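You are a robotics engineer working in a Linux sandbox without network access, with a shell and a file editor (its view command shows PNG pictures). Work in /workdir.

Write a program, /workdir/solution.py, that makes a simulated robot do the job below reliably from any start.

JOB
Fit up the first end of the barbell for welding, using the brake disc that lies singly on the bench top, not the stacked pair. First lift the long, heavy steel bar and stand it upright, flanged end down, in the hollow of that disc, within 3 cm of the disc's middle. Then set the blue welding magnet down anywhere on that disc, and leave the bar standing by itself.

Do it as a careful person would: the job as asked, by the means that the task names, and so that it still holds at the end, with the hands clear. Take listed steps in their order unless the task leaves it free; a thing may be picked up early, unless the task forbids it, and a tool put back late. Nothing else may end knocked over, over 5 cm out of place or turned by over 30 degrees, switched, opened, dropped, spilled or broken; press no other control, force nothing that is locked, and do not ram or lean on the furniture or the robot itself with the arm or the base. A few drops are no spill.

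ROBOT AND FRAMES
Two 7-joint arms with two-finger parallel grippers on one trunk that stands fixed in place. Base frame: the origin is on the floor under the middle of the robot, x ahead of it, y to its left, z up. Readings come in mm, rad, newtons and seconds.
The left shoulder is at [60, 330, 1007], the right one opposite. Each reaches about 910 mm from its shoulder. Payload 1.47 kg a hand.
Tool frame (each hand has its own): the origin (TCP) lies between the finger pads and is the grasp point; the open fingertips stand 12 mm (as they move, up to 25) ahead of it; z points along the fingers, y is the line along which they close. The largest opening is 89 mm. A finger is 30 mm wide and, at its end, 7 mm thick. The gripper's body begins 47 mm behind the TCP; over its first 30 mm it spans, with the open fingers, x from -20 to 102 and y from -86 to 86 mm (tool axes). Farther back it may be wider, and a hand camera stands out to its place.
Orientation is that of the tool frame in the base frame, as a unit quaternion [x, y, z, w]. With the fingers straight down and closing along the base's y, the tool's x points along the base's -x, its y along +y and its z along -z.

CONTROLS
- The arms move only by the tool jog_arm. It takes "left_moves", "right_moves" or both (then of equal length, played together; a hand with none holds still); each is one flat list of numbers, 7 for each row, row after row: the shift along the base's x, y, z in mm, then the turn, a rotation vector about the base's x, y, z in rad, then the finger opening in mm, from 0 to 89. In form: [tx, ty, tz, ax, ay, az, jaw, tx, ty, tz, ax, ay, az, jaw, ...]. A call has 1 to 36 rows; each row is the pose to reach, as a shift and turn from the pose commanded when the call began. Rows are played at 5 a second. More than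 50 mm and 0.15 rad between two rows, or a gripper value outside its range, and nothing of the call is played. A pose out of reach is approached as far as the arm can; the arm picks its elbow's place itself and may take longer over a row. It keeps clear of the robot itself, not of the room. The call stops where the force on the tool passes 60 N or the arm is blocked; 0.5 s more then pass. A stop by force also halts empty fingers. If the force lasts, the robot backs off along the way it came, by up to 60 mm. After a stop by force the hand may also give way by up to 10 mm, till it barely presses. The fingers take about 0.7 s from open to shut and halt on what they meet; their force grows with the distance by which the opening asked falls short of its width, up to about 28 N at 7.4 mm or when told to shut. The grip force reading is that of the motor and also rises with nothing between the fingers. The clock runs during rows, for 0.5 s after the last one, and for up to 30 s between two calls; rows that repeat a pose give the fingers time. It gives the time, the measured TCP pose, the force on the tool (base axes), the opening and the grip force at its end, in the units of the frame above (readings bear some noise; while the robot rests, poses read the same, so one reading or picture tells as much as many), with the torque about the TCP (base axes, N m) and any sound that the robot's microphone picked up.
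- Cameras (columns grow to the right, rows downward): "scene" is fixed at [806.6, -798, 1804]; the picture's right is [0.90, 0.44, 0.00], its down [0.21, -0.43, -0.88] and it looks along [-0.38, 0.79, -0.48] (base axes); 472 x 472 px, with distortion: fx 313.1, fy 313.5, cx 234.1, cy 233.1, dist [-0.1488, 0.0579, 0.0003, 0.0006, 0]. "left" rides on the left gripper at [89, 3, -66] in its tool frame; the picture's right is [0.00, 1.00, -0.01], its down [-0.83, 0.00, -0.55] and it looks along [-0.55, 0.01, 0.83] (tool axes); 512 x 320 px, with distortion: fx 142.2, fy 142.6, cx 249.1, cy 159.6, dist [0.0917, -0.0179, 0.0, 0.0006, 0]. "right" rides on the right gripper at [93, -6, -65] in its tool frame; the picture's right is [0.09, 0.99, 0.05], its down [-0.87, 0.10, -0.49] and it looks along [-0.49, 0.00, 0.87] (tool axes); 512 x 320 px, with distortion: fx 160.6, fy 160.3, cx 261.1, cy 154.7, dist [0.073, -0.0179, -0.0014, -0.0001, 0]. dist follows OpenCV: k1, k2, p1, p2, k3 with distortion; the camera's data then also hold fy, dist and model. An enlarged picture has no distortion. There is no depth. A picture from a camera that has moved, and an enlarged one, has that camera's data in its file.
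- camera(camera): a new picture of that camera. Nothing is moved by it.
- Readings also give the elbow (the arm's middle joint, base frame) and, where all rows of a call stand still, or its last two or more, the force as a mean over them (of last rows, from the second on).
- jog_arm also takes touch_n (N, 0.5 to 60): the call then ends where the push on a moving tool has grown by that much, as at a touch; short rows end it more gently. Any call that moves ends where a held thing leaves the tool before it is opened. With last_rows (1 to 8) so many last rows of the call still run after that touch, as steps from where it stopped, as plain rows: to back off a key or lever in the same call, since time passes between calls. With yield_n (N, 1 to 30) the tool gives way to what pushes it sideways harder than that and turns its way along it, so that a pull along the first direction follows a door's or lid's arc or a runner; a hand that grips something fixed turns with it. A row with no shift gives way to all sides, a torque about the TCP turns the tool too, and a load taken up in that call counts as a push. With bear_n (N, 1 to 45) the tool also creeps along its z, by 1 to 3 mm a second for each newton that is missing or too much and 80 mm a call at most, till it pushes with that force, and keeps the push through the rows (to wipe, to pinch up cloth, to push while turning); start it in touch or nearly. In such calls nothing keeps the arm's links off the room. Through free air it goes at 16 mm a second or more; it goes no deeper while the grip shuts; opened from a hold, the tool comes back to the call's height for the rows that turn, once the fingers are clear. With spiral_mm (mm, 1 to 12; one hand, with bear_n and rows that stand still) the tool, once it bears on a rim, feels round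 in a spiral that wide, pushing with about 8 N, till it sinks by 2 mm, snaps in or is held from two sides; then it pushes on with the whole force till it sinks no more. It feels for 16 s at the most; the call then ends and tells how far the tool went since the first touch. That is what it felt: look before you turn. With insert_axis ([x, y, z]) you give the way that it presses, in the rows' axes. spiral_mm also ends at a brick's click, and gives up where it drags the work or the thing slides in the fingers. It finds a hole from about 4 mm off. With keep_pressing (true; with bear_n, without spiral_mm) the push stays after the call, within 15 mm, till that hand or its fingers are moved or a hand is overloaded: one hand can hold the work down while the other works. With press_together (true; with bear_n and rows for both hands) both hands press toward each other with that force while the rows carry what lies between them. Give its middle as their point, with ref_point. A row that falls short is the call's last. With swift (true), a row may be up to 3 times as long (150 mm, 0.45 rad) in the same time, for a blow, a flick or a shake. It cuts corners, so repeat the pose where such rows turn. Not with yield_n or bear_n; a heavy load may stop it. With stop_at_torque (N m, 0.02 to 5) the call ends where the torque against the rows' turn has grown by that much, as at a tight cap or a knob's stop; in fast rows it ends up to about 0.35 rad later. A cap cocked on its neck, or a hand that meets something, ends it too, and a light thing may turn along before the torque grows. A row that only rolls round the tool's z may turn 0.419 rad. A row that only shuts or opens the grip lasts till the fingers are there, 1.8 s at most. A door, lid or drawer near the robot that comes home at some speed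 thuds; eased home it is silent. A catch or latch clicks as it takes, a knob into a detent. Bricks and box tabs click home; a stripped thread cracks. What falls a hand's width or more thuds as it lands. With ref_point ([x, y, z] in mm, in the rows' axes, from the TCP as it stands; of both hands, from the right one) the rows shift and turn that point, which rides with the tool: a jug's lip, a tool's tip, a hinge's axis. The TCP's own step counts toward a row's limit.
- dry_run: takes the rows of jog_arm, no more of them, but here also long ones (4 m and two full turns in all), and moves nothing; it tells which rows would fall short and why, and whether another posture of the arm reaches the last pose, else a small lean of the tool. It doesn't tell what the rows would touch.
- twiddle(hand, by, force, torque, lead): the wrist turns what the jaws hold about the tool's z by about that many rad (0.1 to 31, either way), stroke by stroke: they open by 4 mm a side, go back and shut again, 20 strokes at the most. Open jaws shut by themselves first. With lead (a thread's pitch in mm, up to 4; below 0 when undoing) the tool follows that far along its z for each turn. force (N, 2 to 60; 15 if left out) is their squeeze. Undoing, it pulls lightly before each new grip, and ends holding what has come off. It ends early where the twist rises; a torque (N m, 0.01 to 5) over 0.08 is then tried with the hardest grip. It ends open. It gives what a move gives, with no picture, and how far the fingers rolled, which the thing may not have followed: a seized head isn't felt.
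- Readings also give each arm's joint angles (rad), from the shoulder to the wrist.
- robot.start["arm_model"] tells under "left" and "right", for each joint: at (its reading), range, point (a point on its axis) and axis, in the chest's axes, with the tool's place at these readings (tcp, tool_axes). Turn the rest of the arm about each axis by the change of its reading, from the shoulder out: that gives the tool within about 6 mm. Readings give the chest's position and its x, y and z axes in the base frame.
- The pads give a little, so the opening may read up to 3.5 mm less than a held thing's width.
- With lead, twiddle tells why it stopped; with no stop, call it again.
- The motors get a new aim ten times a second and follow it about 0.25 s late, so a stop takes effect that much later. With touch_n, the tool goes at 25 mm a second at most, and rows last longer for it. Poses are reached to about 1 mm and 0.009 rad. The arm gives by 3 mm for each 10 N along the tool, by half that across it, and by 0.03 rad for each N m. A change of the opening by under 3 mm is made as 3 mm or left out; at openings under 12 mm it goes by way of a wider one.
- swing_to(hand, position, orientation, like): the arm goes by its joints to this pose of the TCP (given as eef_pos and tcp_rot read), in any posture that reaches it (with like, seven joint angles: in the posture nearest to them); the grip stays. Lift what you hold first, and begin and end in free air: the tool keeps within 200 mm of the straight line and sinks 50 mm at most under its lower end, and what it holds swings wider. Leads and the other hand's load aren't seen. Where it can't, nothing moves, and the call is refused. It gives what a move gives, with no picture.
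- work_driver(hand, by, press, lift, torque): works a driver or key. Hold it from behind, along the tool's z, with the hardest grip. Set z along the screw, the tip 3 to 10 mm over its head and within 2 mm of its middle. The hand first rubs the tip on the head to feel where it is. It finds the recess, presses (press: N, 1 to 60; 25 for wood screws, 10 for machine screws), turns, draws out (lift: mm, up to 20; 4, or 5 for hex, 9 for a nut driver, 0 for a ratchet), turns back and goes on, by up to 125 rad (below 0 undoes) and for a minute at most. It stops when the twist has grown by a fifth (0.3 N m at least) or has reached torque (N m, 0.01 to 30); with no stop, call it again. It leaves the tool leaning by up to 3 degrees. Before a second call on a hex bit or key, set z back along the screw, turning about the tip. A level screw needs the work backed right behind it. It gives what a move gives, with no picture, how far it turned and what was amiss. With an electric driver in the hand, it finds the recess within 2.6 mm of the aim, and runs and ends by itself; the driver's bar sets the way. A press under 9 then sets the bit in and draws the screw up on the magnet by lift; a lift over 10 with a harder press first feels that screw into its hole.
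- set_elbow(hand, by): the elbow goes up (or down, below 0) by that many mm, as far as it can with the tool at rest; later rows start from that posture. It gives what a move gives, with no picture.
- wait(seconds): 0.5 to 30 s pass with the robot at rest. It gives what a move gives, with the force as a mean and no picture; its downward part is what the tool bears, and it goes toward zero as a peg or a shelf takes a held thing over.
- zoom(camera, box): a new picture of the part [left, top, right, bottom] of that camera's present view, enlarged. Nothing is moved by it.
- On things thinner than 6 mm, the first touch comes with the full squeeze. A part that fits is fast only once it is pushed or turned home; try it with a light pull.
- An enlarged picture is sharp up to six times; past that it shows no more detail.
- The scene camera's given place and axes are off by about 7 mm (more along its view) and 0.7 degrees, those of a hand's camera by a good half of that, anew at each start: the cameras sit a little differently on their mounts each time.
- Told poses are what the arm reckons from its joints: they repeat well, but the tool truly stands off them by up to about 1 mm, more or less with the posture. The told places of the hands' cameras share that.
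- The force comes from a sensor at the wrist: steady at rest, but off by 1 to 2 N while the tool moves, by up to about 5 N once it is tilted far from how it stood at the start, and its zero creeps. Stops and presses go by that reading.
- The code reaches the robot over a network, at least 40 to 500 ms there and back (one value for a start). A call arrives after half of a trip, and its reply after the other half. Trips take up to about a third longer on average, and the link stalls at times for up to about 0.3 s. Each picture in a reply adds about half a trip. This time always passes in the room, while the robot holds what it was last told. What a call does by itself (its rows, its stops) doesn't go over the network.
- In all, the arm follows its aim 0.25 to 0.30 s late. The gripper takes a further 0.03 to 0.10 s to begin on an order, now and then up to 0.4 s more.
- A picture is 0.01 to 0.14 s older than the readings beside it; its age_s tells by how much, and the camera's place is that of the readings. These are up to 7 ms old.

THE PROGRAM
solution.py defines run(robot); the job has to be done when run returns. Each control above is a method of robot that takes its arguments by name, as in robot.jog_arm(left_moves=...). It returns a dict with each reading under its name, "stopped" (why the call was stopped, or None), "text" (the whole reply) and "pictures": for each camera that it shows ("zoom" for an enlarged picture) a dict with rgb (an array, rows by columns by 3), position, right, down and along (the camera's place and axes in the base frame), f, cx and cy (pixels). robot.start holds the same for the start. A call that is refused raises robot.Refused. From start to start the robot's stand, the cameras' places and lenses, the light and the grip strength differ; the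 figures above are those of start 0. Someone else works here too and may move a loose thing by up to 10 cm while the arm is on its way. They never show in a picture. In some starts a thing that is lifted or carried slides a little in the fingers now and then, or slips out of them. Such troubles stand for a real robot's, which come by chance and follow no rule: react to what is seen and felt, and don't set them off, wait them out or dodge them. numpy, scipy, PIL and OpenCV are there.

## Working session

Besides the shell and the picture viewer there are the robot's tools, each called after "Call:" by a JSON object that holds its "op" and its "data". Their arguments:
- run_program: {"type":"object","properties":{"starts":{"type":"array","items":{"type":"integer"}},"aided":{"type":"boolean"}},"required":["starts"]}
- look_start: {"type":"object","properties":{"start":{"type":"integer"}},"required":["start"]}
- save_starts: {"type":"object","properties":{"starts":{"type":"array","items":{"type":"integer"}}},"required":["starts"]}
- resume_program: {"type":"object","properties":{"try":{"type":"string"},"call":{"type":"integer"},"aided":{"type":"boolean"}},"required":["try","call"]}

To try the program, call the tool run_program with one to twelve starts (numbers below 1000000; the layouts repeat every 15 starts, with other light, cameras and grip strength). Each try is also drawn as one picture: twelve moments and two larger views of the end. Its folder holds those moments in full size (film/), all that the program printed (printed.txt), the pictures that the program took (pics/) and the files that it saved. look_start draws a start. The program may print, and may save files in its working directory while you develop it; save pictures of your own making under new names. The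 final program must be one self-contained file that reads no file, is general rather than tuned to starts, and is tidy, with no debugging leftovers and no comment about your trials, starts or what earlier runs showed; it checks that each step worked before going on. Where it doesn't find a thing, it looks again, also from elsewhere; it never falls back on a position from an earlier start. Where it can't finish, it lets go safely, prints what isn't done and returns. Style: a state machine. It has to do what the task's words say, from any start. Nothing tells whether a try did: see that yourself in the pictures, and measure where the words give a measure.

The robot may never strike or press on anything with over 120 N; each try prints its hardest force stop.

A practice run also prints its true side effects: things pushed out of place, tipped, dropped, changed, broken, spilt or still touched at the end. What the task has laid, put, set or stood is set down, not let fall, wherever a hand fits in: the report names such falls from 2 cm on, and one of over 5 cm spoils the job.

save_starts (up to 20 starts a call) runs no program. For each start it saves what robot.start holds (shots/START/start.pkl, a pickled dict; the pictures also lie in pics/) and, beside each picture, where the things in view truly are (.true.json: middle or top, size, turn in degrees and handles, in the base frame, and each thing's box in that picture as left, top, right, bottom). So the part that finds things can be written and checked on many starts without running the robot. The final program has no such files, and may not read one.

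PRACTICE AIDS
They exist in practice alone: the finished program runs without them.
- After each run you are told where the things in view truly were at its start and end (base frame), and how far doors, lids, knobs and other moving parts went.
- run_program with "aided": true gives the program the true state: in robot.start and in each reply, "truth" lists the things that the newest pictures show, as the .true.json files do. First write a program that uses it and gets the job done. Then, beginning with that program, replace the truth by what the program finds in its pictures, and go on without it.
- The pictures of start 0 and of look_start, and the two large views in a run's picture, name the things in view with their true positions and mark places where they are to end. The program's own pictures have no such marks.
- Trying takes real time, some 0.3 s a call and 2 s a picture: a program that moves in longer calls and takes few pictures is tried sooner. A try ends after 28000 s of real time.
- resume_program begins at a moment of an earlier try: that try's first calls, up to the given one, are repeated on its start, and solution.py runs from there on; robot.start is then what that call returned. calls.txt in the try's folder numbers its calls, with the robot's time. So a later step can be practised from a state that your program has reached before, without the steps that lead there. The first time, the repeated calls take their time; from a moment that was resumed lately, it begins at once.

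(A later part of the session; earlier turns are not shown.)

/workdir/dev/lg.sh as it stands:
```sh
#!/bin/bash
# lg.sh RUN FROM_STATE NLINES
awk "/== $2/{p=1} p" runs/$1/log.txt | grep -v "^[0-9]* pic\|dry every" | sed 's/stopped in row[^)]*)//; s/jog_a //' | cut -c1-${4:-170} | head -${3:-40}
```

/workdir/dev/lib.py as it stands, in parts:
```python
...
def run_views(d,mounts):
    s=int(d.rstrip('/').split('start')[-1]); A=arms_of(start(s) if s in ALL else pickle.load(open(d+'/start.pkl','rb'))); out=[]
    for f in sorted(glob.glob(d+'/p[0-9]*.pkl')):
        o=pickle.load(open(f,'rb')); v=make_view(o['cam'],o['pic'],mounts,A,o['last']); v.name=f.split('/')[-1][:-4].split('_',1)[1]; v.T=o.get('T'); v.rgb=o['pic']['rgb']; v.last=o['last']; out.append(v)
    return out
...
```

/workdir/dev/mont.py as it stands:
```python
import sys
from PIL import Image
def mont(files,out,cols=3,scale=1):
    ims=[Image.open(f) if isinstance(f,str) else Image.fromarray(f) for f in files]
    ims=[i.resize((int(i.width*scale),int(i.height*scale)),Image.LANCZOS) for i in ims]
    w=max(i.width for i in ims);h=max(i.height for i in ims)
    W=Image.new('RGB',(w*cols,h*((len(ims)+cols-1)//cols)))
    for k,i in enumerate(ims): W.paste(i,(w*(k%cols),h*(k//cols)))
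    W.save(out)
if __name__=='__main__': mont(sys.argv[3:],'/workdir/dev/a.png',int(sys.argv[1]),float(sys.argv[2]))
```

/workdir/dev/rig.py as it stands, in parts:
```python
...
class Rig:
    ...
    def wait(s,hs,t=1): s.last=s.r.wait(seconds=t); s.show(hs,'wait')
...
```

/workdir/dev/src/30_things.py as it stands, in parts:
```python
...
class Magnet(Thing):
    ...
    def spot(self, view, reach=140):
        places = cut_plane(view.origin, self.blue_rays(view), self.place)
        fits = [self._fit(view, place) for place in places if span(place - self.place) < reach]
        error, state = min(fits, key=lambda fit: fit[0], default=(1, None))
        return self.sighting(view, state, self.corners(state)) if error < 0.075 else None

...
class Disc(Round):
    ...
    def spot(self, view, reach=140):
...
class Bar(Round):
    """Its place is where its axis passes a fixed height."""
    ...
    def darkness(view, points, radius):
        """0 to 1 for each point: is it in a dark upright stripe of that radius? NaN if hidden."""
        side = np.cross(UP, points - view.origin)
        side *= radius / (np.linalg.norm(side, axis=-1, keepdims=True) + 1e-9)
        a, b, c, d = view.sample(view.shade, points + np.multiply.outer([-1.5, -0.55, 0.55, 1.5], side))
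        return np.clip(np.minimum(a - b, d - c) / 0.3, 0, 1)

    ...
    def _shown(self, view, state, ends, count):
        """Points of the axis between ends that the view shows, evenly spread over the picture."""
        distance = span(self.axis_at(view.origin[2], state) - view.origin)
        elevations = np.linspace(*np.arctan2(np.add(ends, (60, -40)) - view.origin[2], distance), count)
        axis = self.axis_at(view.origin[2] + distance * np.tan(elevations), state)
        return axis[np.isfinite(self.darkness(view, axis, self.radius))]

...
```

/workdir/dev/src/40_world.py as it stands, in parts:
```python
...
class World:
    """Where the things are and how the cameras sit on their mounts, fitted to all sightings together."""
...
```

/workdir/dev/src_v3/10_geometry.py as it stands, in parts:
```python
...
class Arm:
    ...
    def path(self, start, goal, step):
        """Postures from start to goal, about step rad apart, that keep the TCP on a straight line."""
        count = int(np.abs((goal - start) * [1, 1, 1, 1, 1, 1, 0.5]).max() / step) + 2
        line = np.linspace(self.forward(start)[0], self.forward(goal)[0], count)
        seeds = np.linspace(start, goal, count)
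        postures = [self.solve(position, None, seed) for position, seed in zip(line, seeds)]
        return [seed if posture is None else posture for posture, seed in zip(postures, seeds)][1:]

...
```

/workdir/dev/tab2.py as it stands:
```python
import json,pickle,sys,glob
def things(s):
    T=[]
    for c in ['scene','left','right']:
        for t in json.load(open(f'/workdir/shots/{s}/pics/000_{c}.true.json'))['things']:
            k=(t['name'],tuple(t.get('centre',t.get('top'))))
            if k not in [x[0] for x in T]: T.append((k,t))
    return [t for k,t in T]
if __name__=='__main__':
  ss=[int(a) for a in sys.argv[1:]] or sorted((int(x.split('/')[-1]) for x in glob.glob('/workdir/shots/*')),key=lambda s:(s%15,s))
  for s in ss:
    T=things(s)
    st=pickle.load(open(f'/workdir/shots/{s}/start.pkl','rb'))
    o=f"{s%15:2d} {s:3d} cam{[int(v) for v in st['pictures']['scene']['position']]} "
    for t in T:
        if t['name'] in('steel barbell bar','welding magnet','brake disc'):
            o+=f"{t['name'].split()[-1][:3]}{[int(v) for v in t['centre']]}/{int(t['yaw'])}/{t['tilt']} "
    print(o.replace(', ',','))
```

```bash
cd /workdir && cat > solution.py <<'E'
import numpy as np
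from scipy.spatial.transform import Rotation
def run(robot):
    def show(tag,o):
        b=[t for t in o.get('truth',[]) if 'barbell' in t['name']]
        s=f"{tag} t{o.get('time')}"
        if 'left_eef_pos' in o:
            R=Rotation.from_quat(o['left_tcp_rot']).as_matrix()
            s+=f" p{o['left_eef_pos']} pitch{R[2,2]:.3f} F{o['left_ft_force']} T{o['left_torque']} w{o['left_width']}"
        if b: s+=f" bar {b[0]['centre']} {b[0]['foot_top_z']} tilt {b[0]['tilt']} yaw {b[0]['yaw']}"
        print(s)
    def cam(n):
        for i in range(n): show('  cam',robot.camera(camera='scene'))
    show('start',robot.start)
    show('open42',robot.jog_arm(left_moves=[0,0,0,0,0,0,42.4]*6)); cam(2)
    show('open89',robot.jog_arm(left_moves=[0,0,0,0,0,0,89])); cam(3)
    show('wait',robot.wait(seconds=1.5)); cam(1)
    a=np.array([0.827,0.562,0])
    for k in range(6):
        show('back',robot.jog_arm(left_moves=[*(-a*3),0,0,0,89])); cam(2)
E
```

```text
(no output)
```

Call:
{"op": "resume_program", "data": {"try": "041_start164", "call": 163, "aided": true}}

```text
start 164: the program ran to its end; ended at 214 s after 27 calls; force stops 0; side effects: the hand isn't clear of bar; picture: runs/042_start164/film.png
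truly, at the start (base frame, mm): steel barbell bar middle [250.0, 739.0, 1566.0], turned -39.0 degrees; rusty disc hub top [495.0, 615.0, 1006.0], turned -51.0 degrees; welding magnet middle [593.0, 366.0, 1006.0], turned -39.0 degrees; brake disc middle [495.0, 615.0, 1024.0], turned -39.0 degrees
truly, at the end (base frame, mm): steel barbell bar middle [496.0, 616.0, 1573.0], turned -65.0 degrees; rusty disc hub top [495.0, 615.0, 1006.0], turned -51.0 degrees; welding magnet middle [593.0, 366.0, 1006.0], turned -39.0 degrees; brake disc middle [495.0, 615.0, 1024.0], turned -39.0 degrees; clamping knob middle [562.0, 1003.0, 1338.0], turned -39.0 degrees; square tube insert middle [525.0, 1012.0, 1340.0], turned -12.0 degrees; front hinge leaf middle [608.0, 1005.0, 1332.0], turned to -0.0 degrees (shut 0.0, open 180.0); paint marker middle [744.0, 947.0, 1338.0], turned 5.0 degrees; back hinge leaf middle [603.0, 1036.0, 1332.0], turned to -0.0 degrees (shut 0.0, open 180.0); black paint tin middle [887.0, 848.0, 1394.0], turned -29.0 degrees; lid middle [887.0, 848.0, 1463.0], turned -29.0 degrees
truly, parts that move: front hinge leaf turns from 0 (shut) to 180 (open) degrees: -0 at the start, -0 to -0 on the way, -0 at the end; back hinge leaf turns from 0 (shut) to 180 (open) degrees: -0 at the start, -0 to -0 on the way, -0 at the end
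2140.0] tilt 0 yaw -65.0
  cam tNone bar [496.0, 616.0, 1573.0] [1006.0, 2140.0] tilt 0 yaw -65.0
open89 t203.0 p[520.2, 634.4, 1424.8] pitch-0.002 F[-1.2, -0.6, 0.6] T[0.01, -0.02, -0.01] w88.8 bar [496.0, 616.0, 1573.0] [1006.0, 2140.0] tilt 0 yaw -65.0
  cam tNone bar [496.0, 616.0, 1573.0] [1006.0, 2140.0] tilt 0 yaw -65.0
  cam tNone bar [496.0, 616.0, 1573.0] [1006.0, 2140.0] tilt 0 yaw -65.0
  cam tNone bar [496.0, 616.0, 1573.0] [1006.0, 2140.0] tilt 0 yaw -65.0
wait t205.6 p[520.2, 634.4, 1424.8] pitch-0.002 F[-1.2, -0.5, -0.1] T[0.01, -0.02, 0.0] w88.8 bar [496.0, 616.0, 1573.0] [1006.0, 2140.0] tilt 0 yaw -65.0
  cam tNone bar [496.0, 616.0, 1573.0] [1006.0, 2140.0] tilt 0 yaw -65.0
back t207.6 p[519.1, 633.8, 1417.3] pitch0.014 F[0.6, -0.2, -0.5] T[0.05, -0.09, 0.08] w88.8 bar [495.0, 617.0, 1573.0] [1006.0, 2140.0] tilt 0 yaw -65.0
  cam tNone bar [496.0, 616.0, 1573.0] [1006.0, 2140.0] tilt 0 yaw -65.0
  cam tNone bar [493.0, 617.0, 1573.0] [1006.0, 2141.0] tilt 0 yaw -64.0
back t208.7 p[516.7, 632.1, 1416.7] pitch0.012 F[0.5, -0.1, -0.3] T[0.02, -0.05, 0.06] w88.8 bar [500.0, 626.0, 1574.0] [1006.0, 2142.0] tilt 1 yaw -65.0
  cam tNone bar [500.0, 625.0, 1574.0] [1006.0, 2141.0] tilt 1 yaw -65.0
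  cam tNone bar [497.0, 618.0, 1573.0] [1006.0, 2140.0] tilt 0 yaw -65.0
back t209.8 p[514.6, 629.3, 1416.7] pitch0.012 F[0.6, 0.2, -0.4] T[0.04, -0.06, 0.04] w88.8 bar [495.0, 612.0, 1573.0] [1006.0, 2141.0] tilt 0 yaw -65.0
  cam tNone bar [496.0, 614.0, 1573.0] [1006.0, 2141.0] tilt 0 yaw -65.0
  cam tNone bar [497.0, 620.0, 1573.0] [1006.0, 2141.0] tilt 0 yaw -65.0
back t211.0 p[511.5, 627.7, 1416.9] pitch0.014 F[0.5, 0.2, -0.5] T[0.05, -0.07, 0.01] w88.8 bar [497.0, 618.0, 1573.0] [1006.0, 2140.0] tilt 0 yaw -65.0
  cam tNone bar [496.0, 615.0, 1573.0] [1006.0, 2140.0] tilt 0 yaw -65.0
  cam tNone bar [497.0, 617.0, 1573.0] [1006.0, 2140.0] tilt 0 yaw -65.0
back t212.1 p[509.7, 626.9, 1417.1] pitch0.012 F[0.4, 0.0, -0.5] T[0.04, -0.06, 0.04] w88.8 bar [497.0, 617.0, 1573.0] [1006.0, 2140.0] tilt 0 yaw -65.0
  cam tNone bar [496.0, 616.0, 1573.0] [1006.0, 2140.0] tilt 0 yaw -65.0
  cam tNone bar [497.0, 617.0, 1573.0] [1006.0, 2140.0] tilt 0 yaw -65.0
back t213.2 p[506.7, 625.3, 1417.2] pitch0.012 F[0.6, -0.1, -0.5] T[0.04, -0.07, 0.06] w88.8 bar [496.0, 616.0, 1573.0] [1006.0, 2140.0] tilt 0 yaw -65.0
  cam tNone bar [496.0, 616.0, 1573.0] [1006.0, 2140.0] tilt 0 yaw -65.0
  cam tNone bar [496.0, 616.0, 1573.0] [1006.0, 2140.0] tilt 0 yaw -65.0
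```

```bash
cd /workdir && head -4 runs/042_start164/printed.txt && cat > dev/show.py <<'E'
import numpy as np
from scipy.spatial.transform import Rotation
def show(tag,o):
    b=[t for t in o.get('truth',[]) if 'barbell' in t['name']]
    s=f"{tag} t{o.get('time')}"
    if 'left_eef_pos' in o:
        R=Rotation.from_quat(o['left_tcp_rot']).as_matrix()
        s+=f" p{o['left_eef_pos']} pitch{R[2,2]:.3f} F{o['left_ft_force']} T{o['left_torque']} w{o['left_width']} q{o['left_joint angles']}"
    if b: s+=f" bar {b[0]['centre']}"
    print(s)
def cam(robot,n):
    out=[]
    for i in range(n):
        b=[t for t in robot.camera(camera='scene')['truth'] if 'barbell' in t['name']][0]['centre']; out.append(f'{b[0]:.0f},{b[1]:.0f}')
    print('   ',' '.join(out))
E
cat dev/show.py > solution.py; cat >> solution.py <<'E'
def run(robot):
    show('start',robot.start)
    show('open42',robot.jog_arm(left_moves=[0,0,0,0,0,0,42.4]*6))
    show('open89',robot.jog_arm(left_moves=[0,0,0,0,0,0,89])); cam(robot,3)
    a=np.array([0.827,0.562,0])
    for k in range(3):
        o=robot.jog_arm(left_moves=[*(-a*3),0,0,0,89]); show('back',o); cam(robot,14)
        if k==0: print(o['text'][:300])
E
```

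```text
start t199.0 p[520.6, 634.7, 1424.9] pitch-0.003 F[1.1, -1.0, -1.7] T[0.19, -0.33, 0.06] w23.1 bar [495.0, 619.0, 1573.0] [1006.0, 2141.0] tilt 0 yaw -65.0
open42 t201.6 p[520.0, 634.5, 1425.8] pitch-0.007 F[-1.3, -0.6, 2.0] T[0.0, -0.02, 0.01] w42.0 bar [496.0, 616.0, 1573.0] [1006.0, 2140.0] tilt 0 yaw -65.0
  cam tNone bar [496.0, 616.0, 1573.0] [1006.0, 2140.0] tilt 0 yaw -65.0
  cam tNone bar [496.0, 616.0, 1573.0] [1006.0, 2140.0] tilt 0 yaw -65.0
```

Call:
{"op": "resume_program", "data": {"try": "041_start164", "call": 163, "aided": true}}

```text
start 164: the program ran to its end; ended at 213 s after 50 calls; force stops 0; side effects: the hand isn't clear of bar; picture: runs/043_start164/film.png
truly, at the start (base frame, mm): steel barbell bar middle [250.0, 739.0, 1566.0], turned -39.0 degrees; rusty disc hub top [495.0, 615.0, 1006.0], turned -51.0 degrees; welding magnet middle [593.0, 366.0, 1006.0], turned -39.0 degrees; brake disc middle [495.0, 615.0, 1024.0], turned -39.0 degrees
truly, at the end (base frame, mm): steel barbell bar middle [496.0, 617.0, 1573.0], turned -64.0 degrees; rusty disc hub top [495.0, 615.0, 1006.0], turned -51.0 degrees; welding magnet middle [593.0, 366.0, 1006.0], turned -39.0 degrees; brake disc middle [495.0, 615.0, 1024.0], turned -39.0 degrees; clamping knob middle [562.0, 1003.0, 1338.0], turned -39.0 degrees; square tube insert middle [525.0, 1012.0, 1340.0], turned -12.0 degrees; brass hinge middle [610.0, 1002.0, 1331.0], turned -55.0 degrees; front hinge leaf middle [608.0, 1005.0, 1332.0], turned to -0.0 degrees (shut 0.0, open 180.0); paint marker middle [744.0, 947.0, 1338.0], turned 5.0 degrees; back hinge leaf middle [603.0, 1036.0, 1332.0], turned to -0.0 degrees (shut 0.0, open 180.0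); black paint tin middle [887.0, 848.0, 1394.0], turned -29.0 degrees; lid middle [887.0, 848.0, 1463.0], turned -29.0 degrees
truly, parts that move: front hinge leaf turns from 0 (shut) to 180 (open) degrees: -0 at the start, -0 to -0 on the way, -0 at the end; back hinge leaf turns from 0 (shut) to 180 (open) degrees: -0 at the start, -0 to -0 on the way, -0 at the end
start t199.0 p[520.6, 634.7, 1424.9] pitch-0.003 F[1.1, -1.0, -1.7] T[0.19, -0.33, 0.06] w23.1 q[-0.648, -0.321, 0.054, 1.977, 0.01, -0.082, 0.012] bar [495.0, 619.0, 1573.0]
open42 t201.6 p[520.0, 634.5, 1425.8] pitch-0.007 F[-1.3, -0.6, 2.0] T[0.0, -0.02, 0.01] w42.0 q[-0.644, -0.323, 0.051, 1.974, 0.012, -0.072, 0.01] bar [496.0, 616.0, 1573.0]
open89 t202.8 p[520.1, 634.4, 1425.1] pitch-0.002 F[-1.2, -0.7, 0.9] T[-0.01, 0.02, 0.03] w88.8 q[-0.641, -0.323, 0.049, 1.979, 0.012, -0.084, 0.01] bar [496.0, 616.0, 1573.0]
    496,616 496,616 496,616
back t204.9 p[520.5, 632.6, 1417.0] pitch0.010 F[-4.5, -1.5, -2.7] T[0.01, -0.06, 0.0] w88.8 q[-0.648, -0.326, 0.058, 2.014, 0.012, -0.127, 0.014] bar [494.0, 617.0, 1573.0]
    493,618 495,617 502,604 504,601 504,604 501,611 492,622 489,624 491,622 499,614 493,619 492,619 497,616 495,618
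time: 204.9
left_eef_pos: [520.5, 632.6, 1417.0]
left_tcp_rot: [0.672, 0.209, 0.68, -0.206]
left_ft_force: [-4.5, -1.5, -2.7]
left_torque: [0.01, -0.06, 0.0]
left_width: 88.8
left_gripper_force: 0.1
left_joint angles: [-0.648, -0.326, 0.058, 2.014, 0.012, -0.127, 0.014]
left_elbow: [27.0, 301.0, 130
back t208.1 p[517.1, 632.1, 1417.3] pitch0.010 F[0.6, -0.1, -0.6] T[0.06, -0.08, 0.06] w88.8 q[-0.641, -0.337, 0.049, 2.023, 0.012, -0.126, 0.012] bar [496.0, 617.0, 1573.0]
    495,617 496,617 496,617 496,617 496,617 496,617 496,617 496,617 496,617 496,617 496,617 496,617 496,617 496,617
back t211.0 p[514.9, 629.1, 1417.0] pitch0.010 F[0.5, 0.2, -0.6] T[0.05, -0.07, 0.01] w88.8 q[-0.646, -0.349, 0.054, 2.033, 0.012, -0.124, 0.014] bar [496.0, 617.0, 1573.0]
    496,617 496,617 496,617 496,617 496,617 496,617 496,617 496,617 496,617 496,617 496,617 496,617 496,617 496,617
```

```bash
cd /workdir && cat dev/show.py > solution.py; cat >> solution.py <<'E'
def run(robot):
    show('start',robot.start)
    a=np.array([0.827,0.562,0])
    rows=[0,0,0,0,0,0,42.4]*6+[0,0,0,0,0,0,89]*2
    for d in (1,3,6,10,15,22,29,29): rows+=[*(-a*d),0,0,0,89]
    show('all',robot.jog_arm(left_moves=rows)); cam(robot,10)
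    for k in range(2):
        o=robot.jog_arm(left_moves=[*(-a*3),0,0,0,89]); show('back',o); cam(robot,6)
E
```

```text
(no output)
```

Call:
{"op": "resume_program", "data": {"try": "041_start164", "call": 163, "aided": true}}

```text
start 164: the program ran to its end; ended at 211 s after 25 calls; force stops 0; side effects: none; picture: runs/044_start164/film.png
truly, at the start (base frame, mm): steel barbell bar middle [250.0, 739.0, 1566.0], turned -39.0 degrees; rusty disc hub top [495.0, 615.0, 1006.0], turned -51.0 degrees; welding magnet middle [593.0, 366.0, 1006.0], turned -39.0 degrees; brake disc middle [495.0, 615.0, 1024.0], turned -39.0 degrees
truly, at the end (base frame, mm): steel barbell bar middle [495.0, 616.0, 1573.0], turned -65.0 degrees; rusty disc hub top [495.0, 615.0, 1006.0], turned -51.0 degrees; welding magnet middle [593.0, 366.0, 1006.0], turned -39.0 degrees; brake disc middle [495.0, 615.0, 1024.0], turned -39.0 degrees; clamping knob middle [562.0, 1003.0, 1338.0], turned -39.0 degrees; square tube insert middle [525.0, 1012.0, 1340.0], turned -12.0 degrees; brass hinge middle [610.0, 1002.0, 1331.0], turned -55.0 degrees; front hinge leaf middle [608.0, 1005.0, 1332.0], turned to -0.0 degrees (shut 0.0, open 180.0); paint marker middle [744.0, 947.0, 1338.0], turned 5.0 degrees; back hinge leaf middle [603.0, 1036.0, 1332.0], turned to -0.0 degrees (shut 0.0, open 180.0)
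truly, parts that move: front hinge leaf turns from 0 (shut) to 180 (open) degrees: -0 at the start, -0 to -0 on the way, -0 at the end; back hinge leaf turns from 0 (shut) to 180 (open) degrees: -0 at the start, -0 to -0 on the way, -0 at the end
start t199.0 p[520.6, 634.7, 1424.9] pitch-0.003 F[1.1, -1.0, -1.7] T[0.19, -0.33, 0.06] w23.1 q[-0.648, -0.321, 0.054, 1.977, 0.01, -0.082, 0.012] bar [495.0, 619.0, 1573.0]
all t205.4 p[497.7, 619.0, 1416.7] pitch0.011 F[0.4, -0.1, -0.5] T[0.05, -0.08, 0.05] w88.8 q[-0.639, -0.415, 0.047, 2.091, 0.014, -0.115, 0.014] bar [495.0, 616.0, 1573.0]
    494,615 495,616 495,616 495,616 495,616 495,616 495,616 495,616 495,616 495,616
back t208.0 p[495.5, 616.5, 1416.3] pitch0.012 F[0.4, -0.1, -0.6] T[0.05, -0.08, 0.05] w88.8 q[-0.642, -0.426, 0.051, 2.098, 0.014, -0.113, 0.016] bar [495.0, 616.0, 1573.0]
    495,616 495,616 495,616 495,616 495,616 495,616
back t209.7 p[492.9, 615.2, 1416.5] pitch0.012 F[0.3, 0.1, -0.4] T[0.04, -0.06, 0.02] w88.8 q[-0.639, -0.436, 0.049, 2.107, 0.014, -0.112, 0.014] bar [495.0, 616.0, 1573.0]
    495,616 495,616 495,616 495,616 495,616 495,616
```

```bash
cd /workdir && bash dev/lg.sh 041_start164 grip_bar 60 170 | grep -v gauge_bar | head -48; grep -rho "the commanded pose now[^\"]\{0,200\}" runs/0[01]*/*.txt | sort | uniq -c | head -5; sed -n 60,72p runs/041_start164/calls.txt
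```

```text
== grip_bar pic 16
39 wait 65s |l 263 766 1414 F 0.0 0.1 -0.5 T 0.06 -0.03 0.00 w88.8  
40 66s |l 263 766 1414 F 0.0 0.0 0.0 T 0.00 0.00 -0.01 w42.4  
41 67s |l 262 767 1415 F 0.0 1.5 0.8 T -0.05 0.02 0.02 w22.8  
== lift_bar pic 16
42 70s |l 265 771 1420 F 1.6 1.2 -19.2 T -0.73 0.29 0.14 w22.8 felt 240.5 -129.4 lean 0.0 0.0 bar(256 752 1572 1004 0 4) 
43 74s |l 264 766 1502 F -0.4 -1.8 -18.2 T 1.65 -0.62 0.01 w23.1 felt 241.6 -124.2 lean 0.0 0.0 bar(249 734 1652 1084 0 2) 
== carry_bar pic 16
    track p19 0.2  disc[rs/12] 494.1 615.8 1045.8 134.1 0.0 0.0 c19 0s
48 77s |l 281 758 1502 F -0.8 -2.0 -18.2 T 1.50 -0.66 0.00 w23.1 felt 225.5 -116.2 lean 0.0 0.0 bar(265 727 1652 1084 0 1) 
49 79s |l 299 748 1502 F 0.2 -1.5 -18.8 T 1.61 -0.67 0.08 w23.1 felt 208.0 -107.3 lean 0.0 0.0 bar(282 717 1651 1083 0 2) 
50 81s |l 318 742 1498 F -0.3 -1.4 -18.6 T 1.14 -0.71 0.06 w22.8 felt 190.5 -101.6 lean 0.0 0.0 bar(301 717 1649 1082 0 0) 
51 83s |l 336 732 1499 F 0.1 -1.0 -17.8 T 0.93 -0.64 0.08 w22.8 felt 173.6 -92.1 lean 0.0 0.0 bar(318 708 1649 1082 0 0) 
52 86s |l 352 721 1501 F -1.1 -1.4 -18.8 T 1.42 -1.01 -0.03 w23.1 felt 158.3 -81.8 lean 0.0 0.0 bar(331 694 1651 1083 0 1) 
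53 88s |l 370 711 1502 F -0.5 -1.2 -18.4 T 1.21 -1.00 0.05 w23.1 felt 141.6 -73.0 lean 0.0 0.0 bar(347 685 1651 1083 0 2) 
54 90s |l 389 704 1498 F 0.9 1.4 -18.5 T -0.49 0.12 -0.08 w22.8 felt 123.2 -66.4 lean 0.0 0.0 bar(370 685 1648 1080 0 1) 
55 93s |l 408 696 1494 F 1.5 1.2 -19.1 T -0.41 0.30 0.03 w23.1 felt 105.0 -58.9 lean 0.0 0.0 bar(393 680 1645 1077 0 3) 
56 95s |l 426 687 1493 F 1.3 1.0 -19.3 T -0.38 0.22 0.03 w22.8 felt 88.2 -50.5 lean 0.0 0.0 bar(409 673 1644 1075 0 3) 
57 97s |l 443 676 1494 F 1.0 0.6 -19.2 T -0.14 0.01 0.02 w23.1 felt 71.3 -40.4 lean 0.0 0.0 bar(425 661 1645 1076 0 3) 
58 99s |l 461 666 1495 F 0.8 0.6 -19.8 T 0.09 -0.16 0.00 w22.8 felt 54.5 -30.8 lean 0.0 0.0 bar(442 651 1645 1077 0 3) 
    track p22 0.2  disc[rs/14] 494.2 616.0 1045.8 134.2 0.0 0.0 c19 0s
63 102s |l 478 657 1493 F 0.8 0.8 -19.3 T -0.13 0.06 -0.04 w22.8 felt 37.5 -22.8 lean 0.0 0.0 bar(461 644 1643 1075 0 3) 
64 104s |l 495 646 1494 F 1.1 0.6 -19.8 T -0.09 -0.07 0.03 w23.1 felt 21.2 -12.0 lean 0.0 0.0 bar(476 633 1644 1076 0 3) 
65 107s |l 513 636 1493 F 1.2 0.1 -19.5 T 0.11 -0.27 0.06 w22.8 felt 4.1 -3.3 lean 0.0 0.0 bar(493 624 1643 1075 0 3) 
== lower_bar pic 22
66 112s |l 509 632 1443 F -0.2 -0.3 -18.6 T 0.77 -0.89 -0.01 w23.1 felt 8.2 0.4 lean 0.0 0.0 bar(482 614 1591 1024 0 1) 
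67 wait 113s |l 510 635 1437 F 1.6 0.6 -19.7 T -0.23 -0.03 0.06 w23.1 felt 6.8 -1.9 lean 0.0 0.0 bar(490 622 1586 1018 0 3) 
68 117s |l 508 632 1425 F 0.9 -0.3 -11.0 T 0.30 -0.56 0.02 w23.1 felt 8.6 0.3 lean 0.0 0.0 bar(485 616 1574 1006 0 1) : TOUCH
69 wait 118s |l 508 632 1425 F 0.1 -1.0 -9.8 T 0.06 -0.15 0.07 w23.1 felt 9.1 0.6 lean 0.0 0.0 bar(484 616 1573 1006 0 1) 
70 119s |l 507 632 1425 F 0.1 -1.0 -8.5 T 0.05 -0.17 0.05 w23.1 felt 9.8 0.9 lean 0.0 0.0 bar(483 615 1573 1006 0 1) 
71 121s |l 508 632 1425 F 0.1 -1.0 -6.3 T 0.05 -0.13 0.04 w23.1 felt 9.6 1.1 lean 0.0 0.0 bar(484 615 1573 1006 0 1) 
72 122s |l 507 631 1425 F 0.2 -1.3 -0.4 T 0.05 -0.13 0.04 w23.1 felt 10.0 1.7 lean 0.0 0.0 bar(483 615 1573 1006 0 1) 
== plumb_bar pic 22
73 124s |r 364 323 1296 F -2.0 0.4 -2.5 T 0.31 -0.22 -0.28 w88.8 felt 9.9 1.7 lean 0.0 0.0  
    track p25 0.1  disc[rs/16] 494.2 616.1 1045.7 134.1 0.0 0.0 c19 0s
77 127s |r 364 322 1296 F -1.3 0.0 -2.7 T 0.32 -0.18 -0.21 w88.8 felt 10.0 1.6 lean 0.0 0.0  
81 130s |r 364 324 1296 F -2.1 0.3 -3.6 T 0.46 -0.21 -0.32 w88.8 felt 9.8 1.7 lean 0.0 0.0  
85 133s |r 364 322 1296 F -2.0 0.0 -4.4 T 0.54 -0.21 -0.27 w88.8 felt 9.9 1.8 lean 0.0 0.0  
89 136s |r 363 323 1296 F -2.1 0.3 -5.4 T 0.63 -0.19 -0.27 w88.8 felt 9.9 1.7 lean 0.0 0.0  
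     49 the commanded pose now lies on the row's line, as far along as the tool got
      1 the commanded pose now lies on the row's line, as far along as the tool got []
60 99.6 s camera
61 99.8 s camera
62 100.1 s dry_run
63 102.3 s jog_arm
64 104.5 s jog_arm
65 106.8 s jog_arm
66 111.5 s jog_arm
67 112.6 s wait
68 116.6 s jog_arm
69 117.7 s wait
70 119.1 s jog_arm
71 120.6 s jog_arm
72 122.0 s jog_arm
```

```bash
cd /workdir && for r in 041_start162 041_start177 041_start179 041_start165 041_start166 041_start167; do echo $r; grep -B3 "== release_bar" runs/$r/log.txt | grep SEAT | tail -1; awk '/== release_bar/{n=0;p=1} p&&n<9{print;n++}' runs/$r/log.txt | grep -v "^[0-9]* pic\|dry every\|gauge\|==" | tail -7 | head -4| cut -c1-150; done
```

```text
041_start162
    SEAT [ 1.  -1.5] coarse [0.1 1.5] true [-1.  1.]
141 jog_a 240s |l 700 272 1397 F -0.9 -0.8 2.6 T -0.04 0.07 0.12 w43.8 felt -4.4 2.4 lean 0.0 0.0  
142 jog_a 241s |l 700 272 1396 F -1.0 -0.6 0.0 T -0.05 -0.09 0.12 w88.5 felt -4.3 2.3 lean 0.0 0.0  
143 jog_a 244s |l 676 276 1386 F 0.2 0.9 -0.5 T -0.06 -0.07 -0.07 w88.5 felt 19.5 -2.3 lean 0.0 0.0 bar(669 274 1524 972 0 0) 
147 jog_a 250s |l 516 289 1386 F 0.6 -0.4 0.1 T -0.05 0.02 0.10 w88.5  
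041_start177
    SEAT [0.  0.5] coarse [-2.2  2.6] true [-3.  3.]
95 jog_a 140s |l 702 272 1400 F -1.8 -0.6 2.0 T 0.05 0.03 -0.03 w42.5 felt -9.7 0.6 lean 0.0 0.0 bar(672 274 1524 972 0 0) 
96 jog_a 141s |l 702 272 1399 F -1.6 -0.3 0.6 T 0.04 -0.02 -0.04 w88.7 felt -9.7 0.2 lean 0.0 0.0  
97 jog_a 143s |l 674 274 1395 F 0.1 -0.3 -0.3 T 0.05 -0.04 -0.05 w88.7 felt 18.2 -2.3 lean 0.0 0.0 bar(672 273 1524 972 0 0) 
101 jog_a 148s |l 515 288 1396 F 0.1 -0.2 -0.2 T 0.03 -0.01 -0.07 w88.7 bar(671 275 1524 972 0 0) 
041_start179
    SEAT [0.  0.5] coarse [-1.6  3.7] true [-2.  1.]
122 jog_a 178s |l 523 631 1434 F -0.6 -0.7 1.0 T 0.01 -0.03 0.00 w41.9 felt -7.6 -0.4 lean 0.0 0.0 bar(498 613 1573 1006 0 0) 
123 jog_a 180s |l 523 631 1434 F -0.8 -0.4 0.0 T 0.03 -0.08 -0.06 w88.8 felt -7.9 -0.7 lean 0.0 0.0 bar(499 614 1573 1006 0 0) 
124 jog_a 183s |l 501 616 1426 F 0.7 0.3 0.2 T -0.03 0.00 0.03 w88.8 felt 14.5 14.4 lean 0.0 0.0 bar(498 613 1573 1006 0 0) 
128 jog_a 188s |l 368 525 1426 F 0.0 0.5 -0.2 T 0.00 -0.04 -0.04 w88.8  
041_start165
    SEAT [0.  1.5] coarse [0.1 4.1] true [1. 2.]
85 jog_a 140s |l 624 4 1451 F 0.2 0.1 -0.1 T -0.03 0.00 -0.06 w39.2 bar(624 2 1335 854 0 0) 
86 jog_a 142s |l 624 4 1451 F 0.0 0.0 -0.1 T -0.03 -0.01 -0.03 w88.4 bar(623 1 1335 854 0 0) 
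87 jog_a 145s |l 628 3 1448 F 0.1 0.0 -0.2 T -0.04 -0.02 -0.03 w88.4  
91 jog_a 150s |l 489 81 1447 F 0.2 -0.2 -0.3 T -0.04 -0.02 -0.01 w88.4  
041_start166
    SEAT [ 1.  -0.5] coarse [-0.2 -0.7] true [ 0. -2.]
88 jog_a 146s |l 517 55 1496 F 0.5 -0.2 0.4 T -0.01 0.06 -0.05 w42.8 bar(513 54 1402 899 0 0) 
89 jog_a 148s |l 517 55 1496 F 0.5 -0.1 0.4 T -0.01 0.06 -0.06 w88.8  
90 jog_a 149s |l 519 54 1493 F 0.3 -0.1 0.3 T -0.01 0.05 -0.04 w88.8  
94 jog_a 155s |l 374 122 1494 F 0.6 0.0 0.2 T -0.01 0.04 -0.09 w88.8  
041_start167
    SEAT [-0.8 -0.2] coarse [-1.1 -0.2] true [-1. -1.]
93 jog_a 140s |l 540 -45 1525 F -0.2 -0.5 0.5 T 0.00 0.08 0.06 w38.9 bar(539 -45 1404 900 0 0) 
94 jog_a 142s |l 541 -44 1525 F 0.0 -0.5 0.4 T -0.02 0.07 0.05 w88.4  
95 jog_a 143s |l 543 -46 1519 F 0.1 -0.3 0.5 T 0.00 0.08 0.02 w88.4  
99 jog_a 148s |l 415 50 1519 F 0.2 -0.6 -0.2 T -0.05 0.01 0.04 w88.4  
```

```bash
cd /workdir && cat dev/show.py > solution.py; cat >> solution.py <<'E'
def run(robot):
    robot.jog_arm(left_moves=[0,0,0,0,0,0,42.4]*6)
    o=robot.jog_arm(left_moves=[0,0,0,0,0,0,89]); show('open',o); cam(robot,2)
    p=np.array(o['left_eef_pos']); a=Rotation.from_quat(o['left_tcp_rot']).as_matrix()[:,2]; a[2]=0
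    ax=np.cross(a,[0,0,1]); r=p-[60,330,1007]
    rows=[]
    for k in range(1,7):
        t=ax*0.036*k/6; rows+=[*(Rotation.from_rotvec(t).apply(r)-r),*t,89]
    show('back',robot.jog_arm(left_moves=[float(x) for x in rows])); cam(robot,10)
E
```

```text
(no output)
```

Call:
{"op": "resume_program", "data": {"try": "041_start164", "call": 163, "aided": true}}

```text
start 164: the program ran to its end; ended at 208 s after 15 calls; force stops 0; side effects: the hand isn't clear of bar; picture: runs/045_start164/film.png
truly, at the start (base frame, mm): steel barbell bar middle [250.0, 739.0, 1566.0], turned -39.0 degrees; rusty disc hub top [495.0, 615.0, 1006.0], turned -51.0 degrees; welding magnet middle [593.0, 366.0, 1006.0], turned -39.0 degrees; brake disc middle [495.0, 615.0, 1024.0], turned -39.0 degrees
truly, at the end (base frame, mm): steel barbell bar middle [494.0, 616.0, 1573.0], turned -65.0 degrees; rusty disc hub top [495.0, 615.0, 1006.0], turned -51.0 degrees; welding magnet middle [593.0, 366.0, 1006.0], turned -39.0 degrees; brake disc middle [495.0, 615.0, 1024.0], turned -39.0 degrees; clamping knob middle [562.0, 1003.0, 1338.0], turned -39.0 degrees; square tube insert middle [525.0, 1012.0, 1340.0], turned -12.0 degrees; brass hinge middle [610.0, 1002.0, 1331.0], turned -55.0 degrees; front hinge leaf middle [608.0, 1005.0, 1332.0], turned to -0.0 degrees (shut 0.0, open 180.0); paint marker middle [744.0, 947.0, 1338.0], turned 5.0 degrees; back hinge leaf middle [603.0, 1036.0, 1332.0], turned to -0.0 degrees (shut 0.0, open 180.0); lid middle [887.0, 848.0, 1463.0], turned -29.0 degrees; black paint tin middle [887.0, 848.0, 1394.0], turned -29.0 degrees
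truly, parts that move: front hinge leaf turns from 0 (shut) to 180 (open) degrees: -0 at the start, -0 to -0 on the way, -0 at the end; back hinge leaf turns from 0 (shut) to 180 (open) degrees: -0 at the start, -0 to -0 on the way, -0 at the end
open t202.8 p[520.1, 634.4, 1425.1] pitch-0.002 F[-1.2, -0.7, 0.9] T[-0.01, 0.02, 0.03] w88.8 q[-0.641, -0.323, 0.049, 1.979, 0.012, -0.084, 0.01] bar [496.0, 616.0, 1573.0]
    496,616 496,616
back t205.8 p[508.5, 626.5, 1435.7] pitch0.047 F[0.6, -0.1, -0.4] T[0.03, -0.06, 0.08] w88.8 q[-0.637, -0.356, 0.045, 2.012, 0.014, -0.133, 0.012] bar [494.0, 616.0, 1573.0]
    494,616 494,616 494,616 494,616 494,616 494,616 494,616 494,616 494,616 494,616
```

Call:
{"op": "resume_program", "data": {"try": "041_start177", "call": 94, "aided": true}}

```text
start 177: the program ran to its end; ended at 144 s after 15 calls; force stops 0; side effects: the hand isn't clear of bar; picture: runs/046_start177/film.png
truly, at the start (base frame, mm): steel barbell bar middle [585.0, 540.0, 1516.0], turned -84.0 degrees; rusty disc hub top [669.0, 276.0, 972.0], turned -96.0 degrees; welding magnet middle [560.0, 30.0, 972.0], turned -84.0 degrees; brake disc middle [669.0, 276.0, 989.0], turned -84.0 degrees
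truly, at the end (base frame, mm): steel barbell bar middle [670.0, 274.0, 1524.0], turned -113.0 degrees; rusty disc hub top [669.0, 276.0, 972.0], turned -96.0 degrees; welding magnet middle [560.0, 30.0, 972.0], turned -84.0 degrees; brake disc middle [669.0, 276.0, 989.0], turned -84.0 degrees; lid middle [711.0, 610.0, 1225.0], turned -131.0 degrees; clamping knob middle [994.0, 503.0, 1294.0], turned -84.0 degrees; large steel washer middle [823.0, 62.0, 967.0], turned -82.0 degrees; square tube insert middle [981.0, 535.0, 1297.0], turned -59.0 degrees; brass hinge middle [1028.0, 469.0, 1288.0], turned -100.0 degrees; front hinge leaf middle [1028.0, 472.0, 1289.0], turned to -0.0 degrees (shut 0.0, open 180.0); paint marker middle [1100.0, 337.0, 1295.0], turned -26.0 degrees; lid middle [1114.0, 161.0, 1416.0], turned -74.0 degrees; back hinge leaf middle [1047.0, 497.0, 1289.0], turned to -0.0 degrees (shut 0.0, open 180.0); black paint tin middle [1114.0, 161.0, 1349.0], turned -74.0 degrees
truly, parts that move: front hinge leaf turns from 0 (shut) to 180 (open) degrees: -0 at the start, -0 to -0 on the way, -0 at the end; back hinge leaf turns from 0 (shut) to 180 (open) degrees: -0 at the start, -0 to -0 on the way, -0 at the end
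open t140.2 p[702.0, 271.2, 1399.6] pitch-0.010 F[-0.1, 0.1, 0.7] T[0.01, -0.01, -0.03] w88.7 q[-0.609, -0.024, 0.7, 1.74, 0.056, -0.141, -0.042] bar [672.0, 274.0, 1524.0]
    672,274 672,274
back t142.5 p[687.5, 273.2, 1418.9] pitch0.044 F[1.6, 0.1, 0.4] T[0.01, 0.05, -0.04] w88.7 q[-0.082, -0.052, 0.195, 1.758, 0.161, -0.182, -0.145] bar [669.0, 274.0, 1524.0]
    671,276 669,273 670,275 669,274 670,275 669,274 670,275 670,274 670,274 670,275
```

```bash
cd /workdir && cat > dev/t_g.py <<'E'
import sys; sys.path.insert(0,'dev')
from lib import *
w=World(); V=run_views('runs/041_start164',w.mounts)
ims=[]
bar=Bar([482,614,1425,15.2,0.012,0],Bar.HELD)
for n in (23,24,25,27,30,33,36):
    v=V[n-1]; ends=(1000,2100)
    ax=bar._shown(v,bar.state,ends,160)
    s=bar.spot(v,ends,12)
    print(n,v.name,len(ax),ax[[0,-1],2] if len(ax) else '',Bar.darkness(v,ax,15.2).mean() if len(ax) else '',s is not None)
    if v.camera=='right':
        im=v.rgb.copy(); im[v.clear<330]//=2; ims.append(im)
mont(ims,'dev/a.png',3)
E
python dev/t_g.py
```

```text
23 plumb_bar_left 40 [1488.7 1518.8] 0.43798494 True
24 plumb_bar_right 59 [1060.  1366.3] 0.32958993 False
25 plumb_bar_scene 135 [1060. 2060.] 0.74234694 True
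27 plumb_bar_right 61 [1060.  1371.8] 0.35107848 False
30 plumb_bar_right 62 [1060.  1371.9] 0.32308015 False
33 plumb_bar_right 63 [1060.  1371.3] 0.3617825 False
36 plumb_bar_right 80 [1060.  1649.9] 0.30292708 True
```

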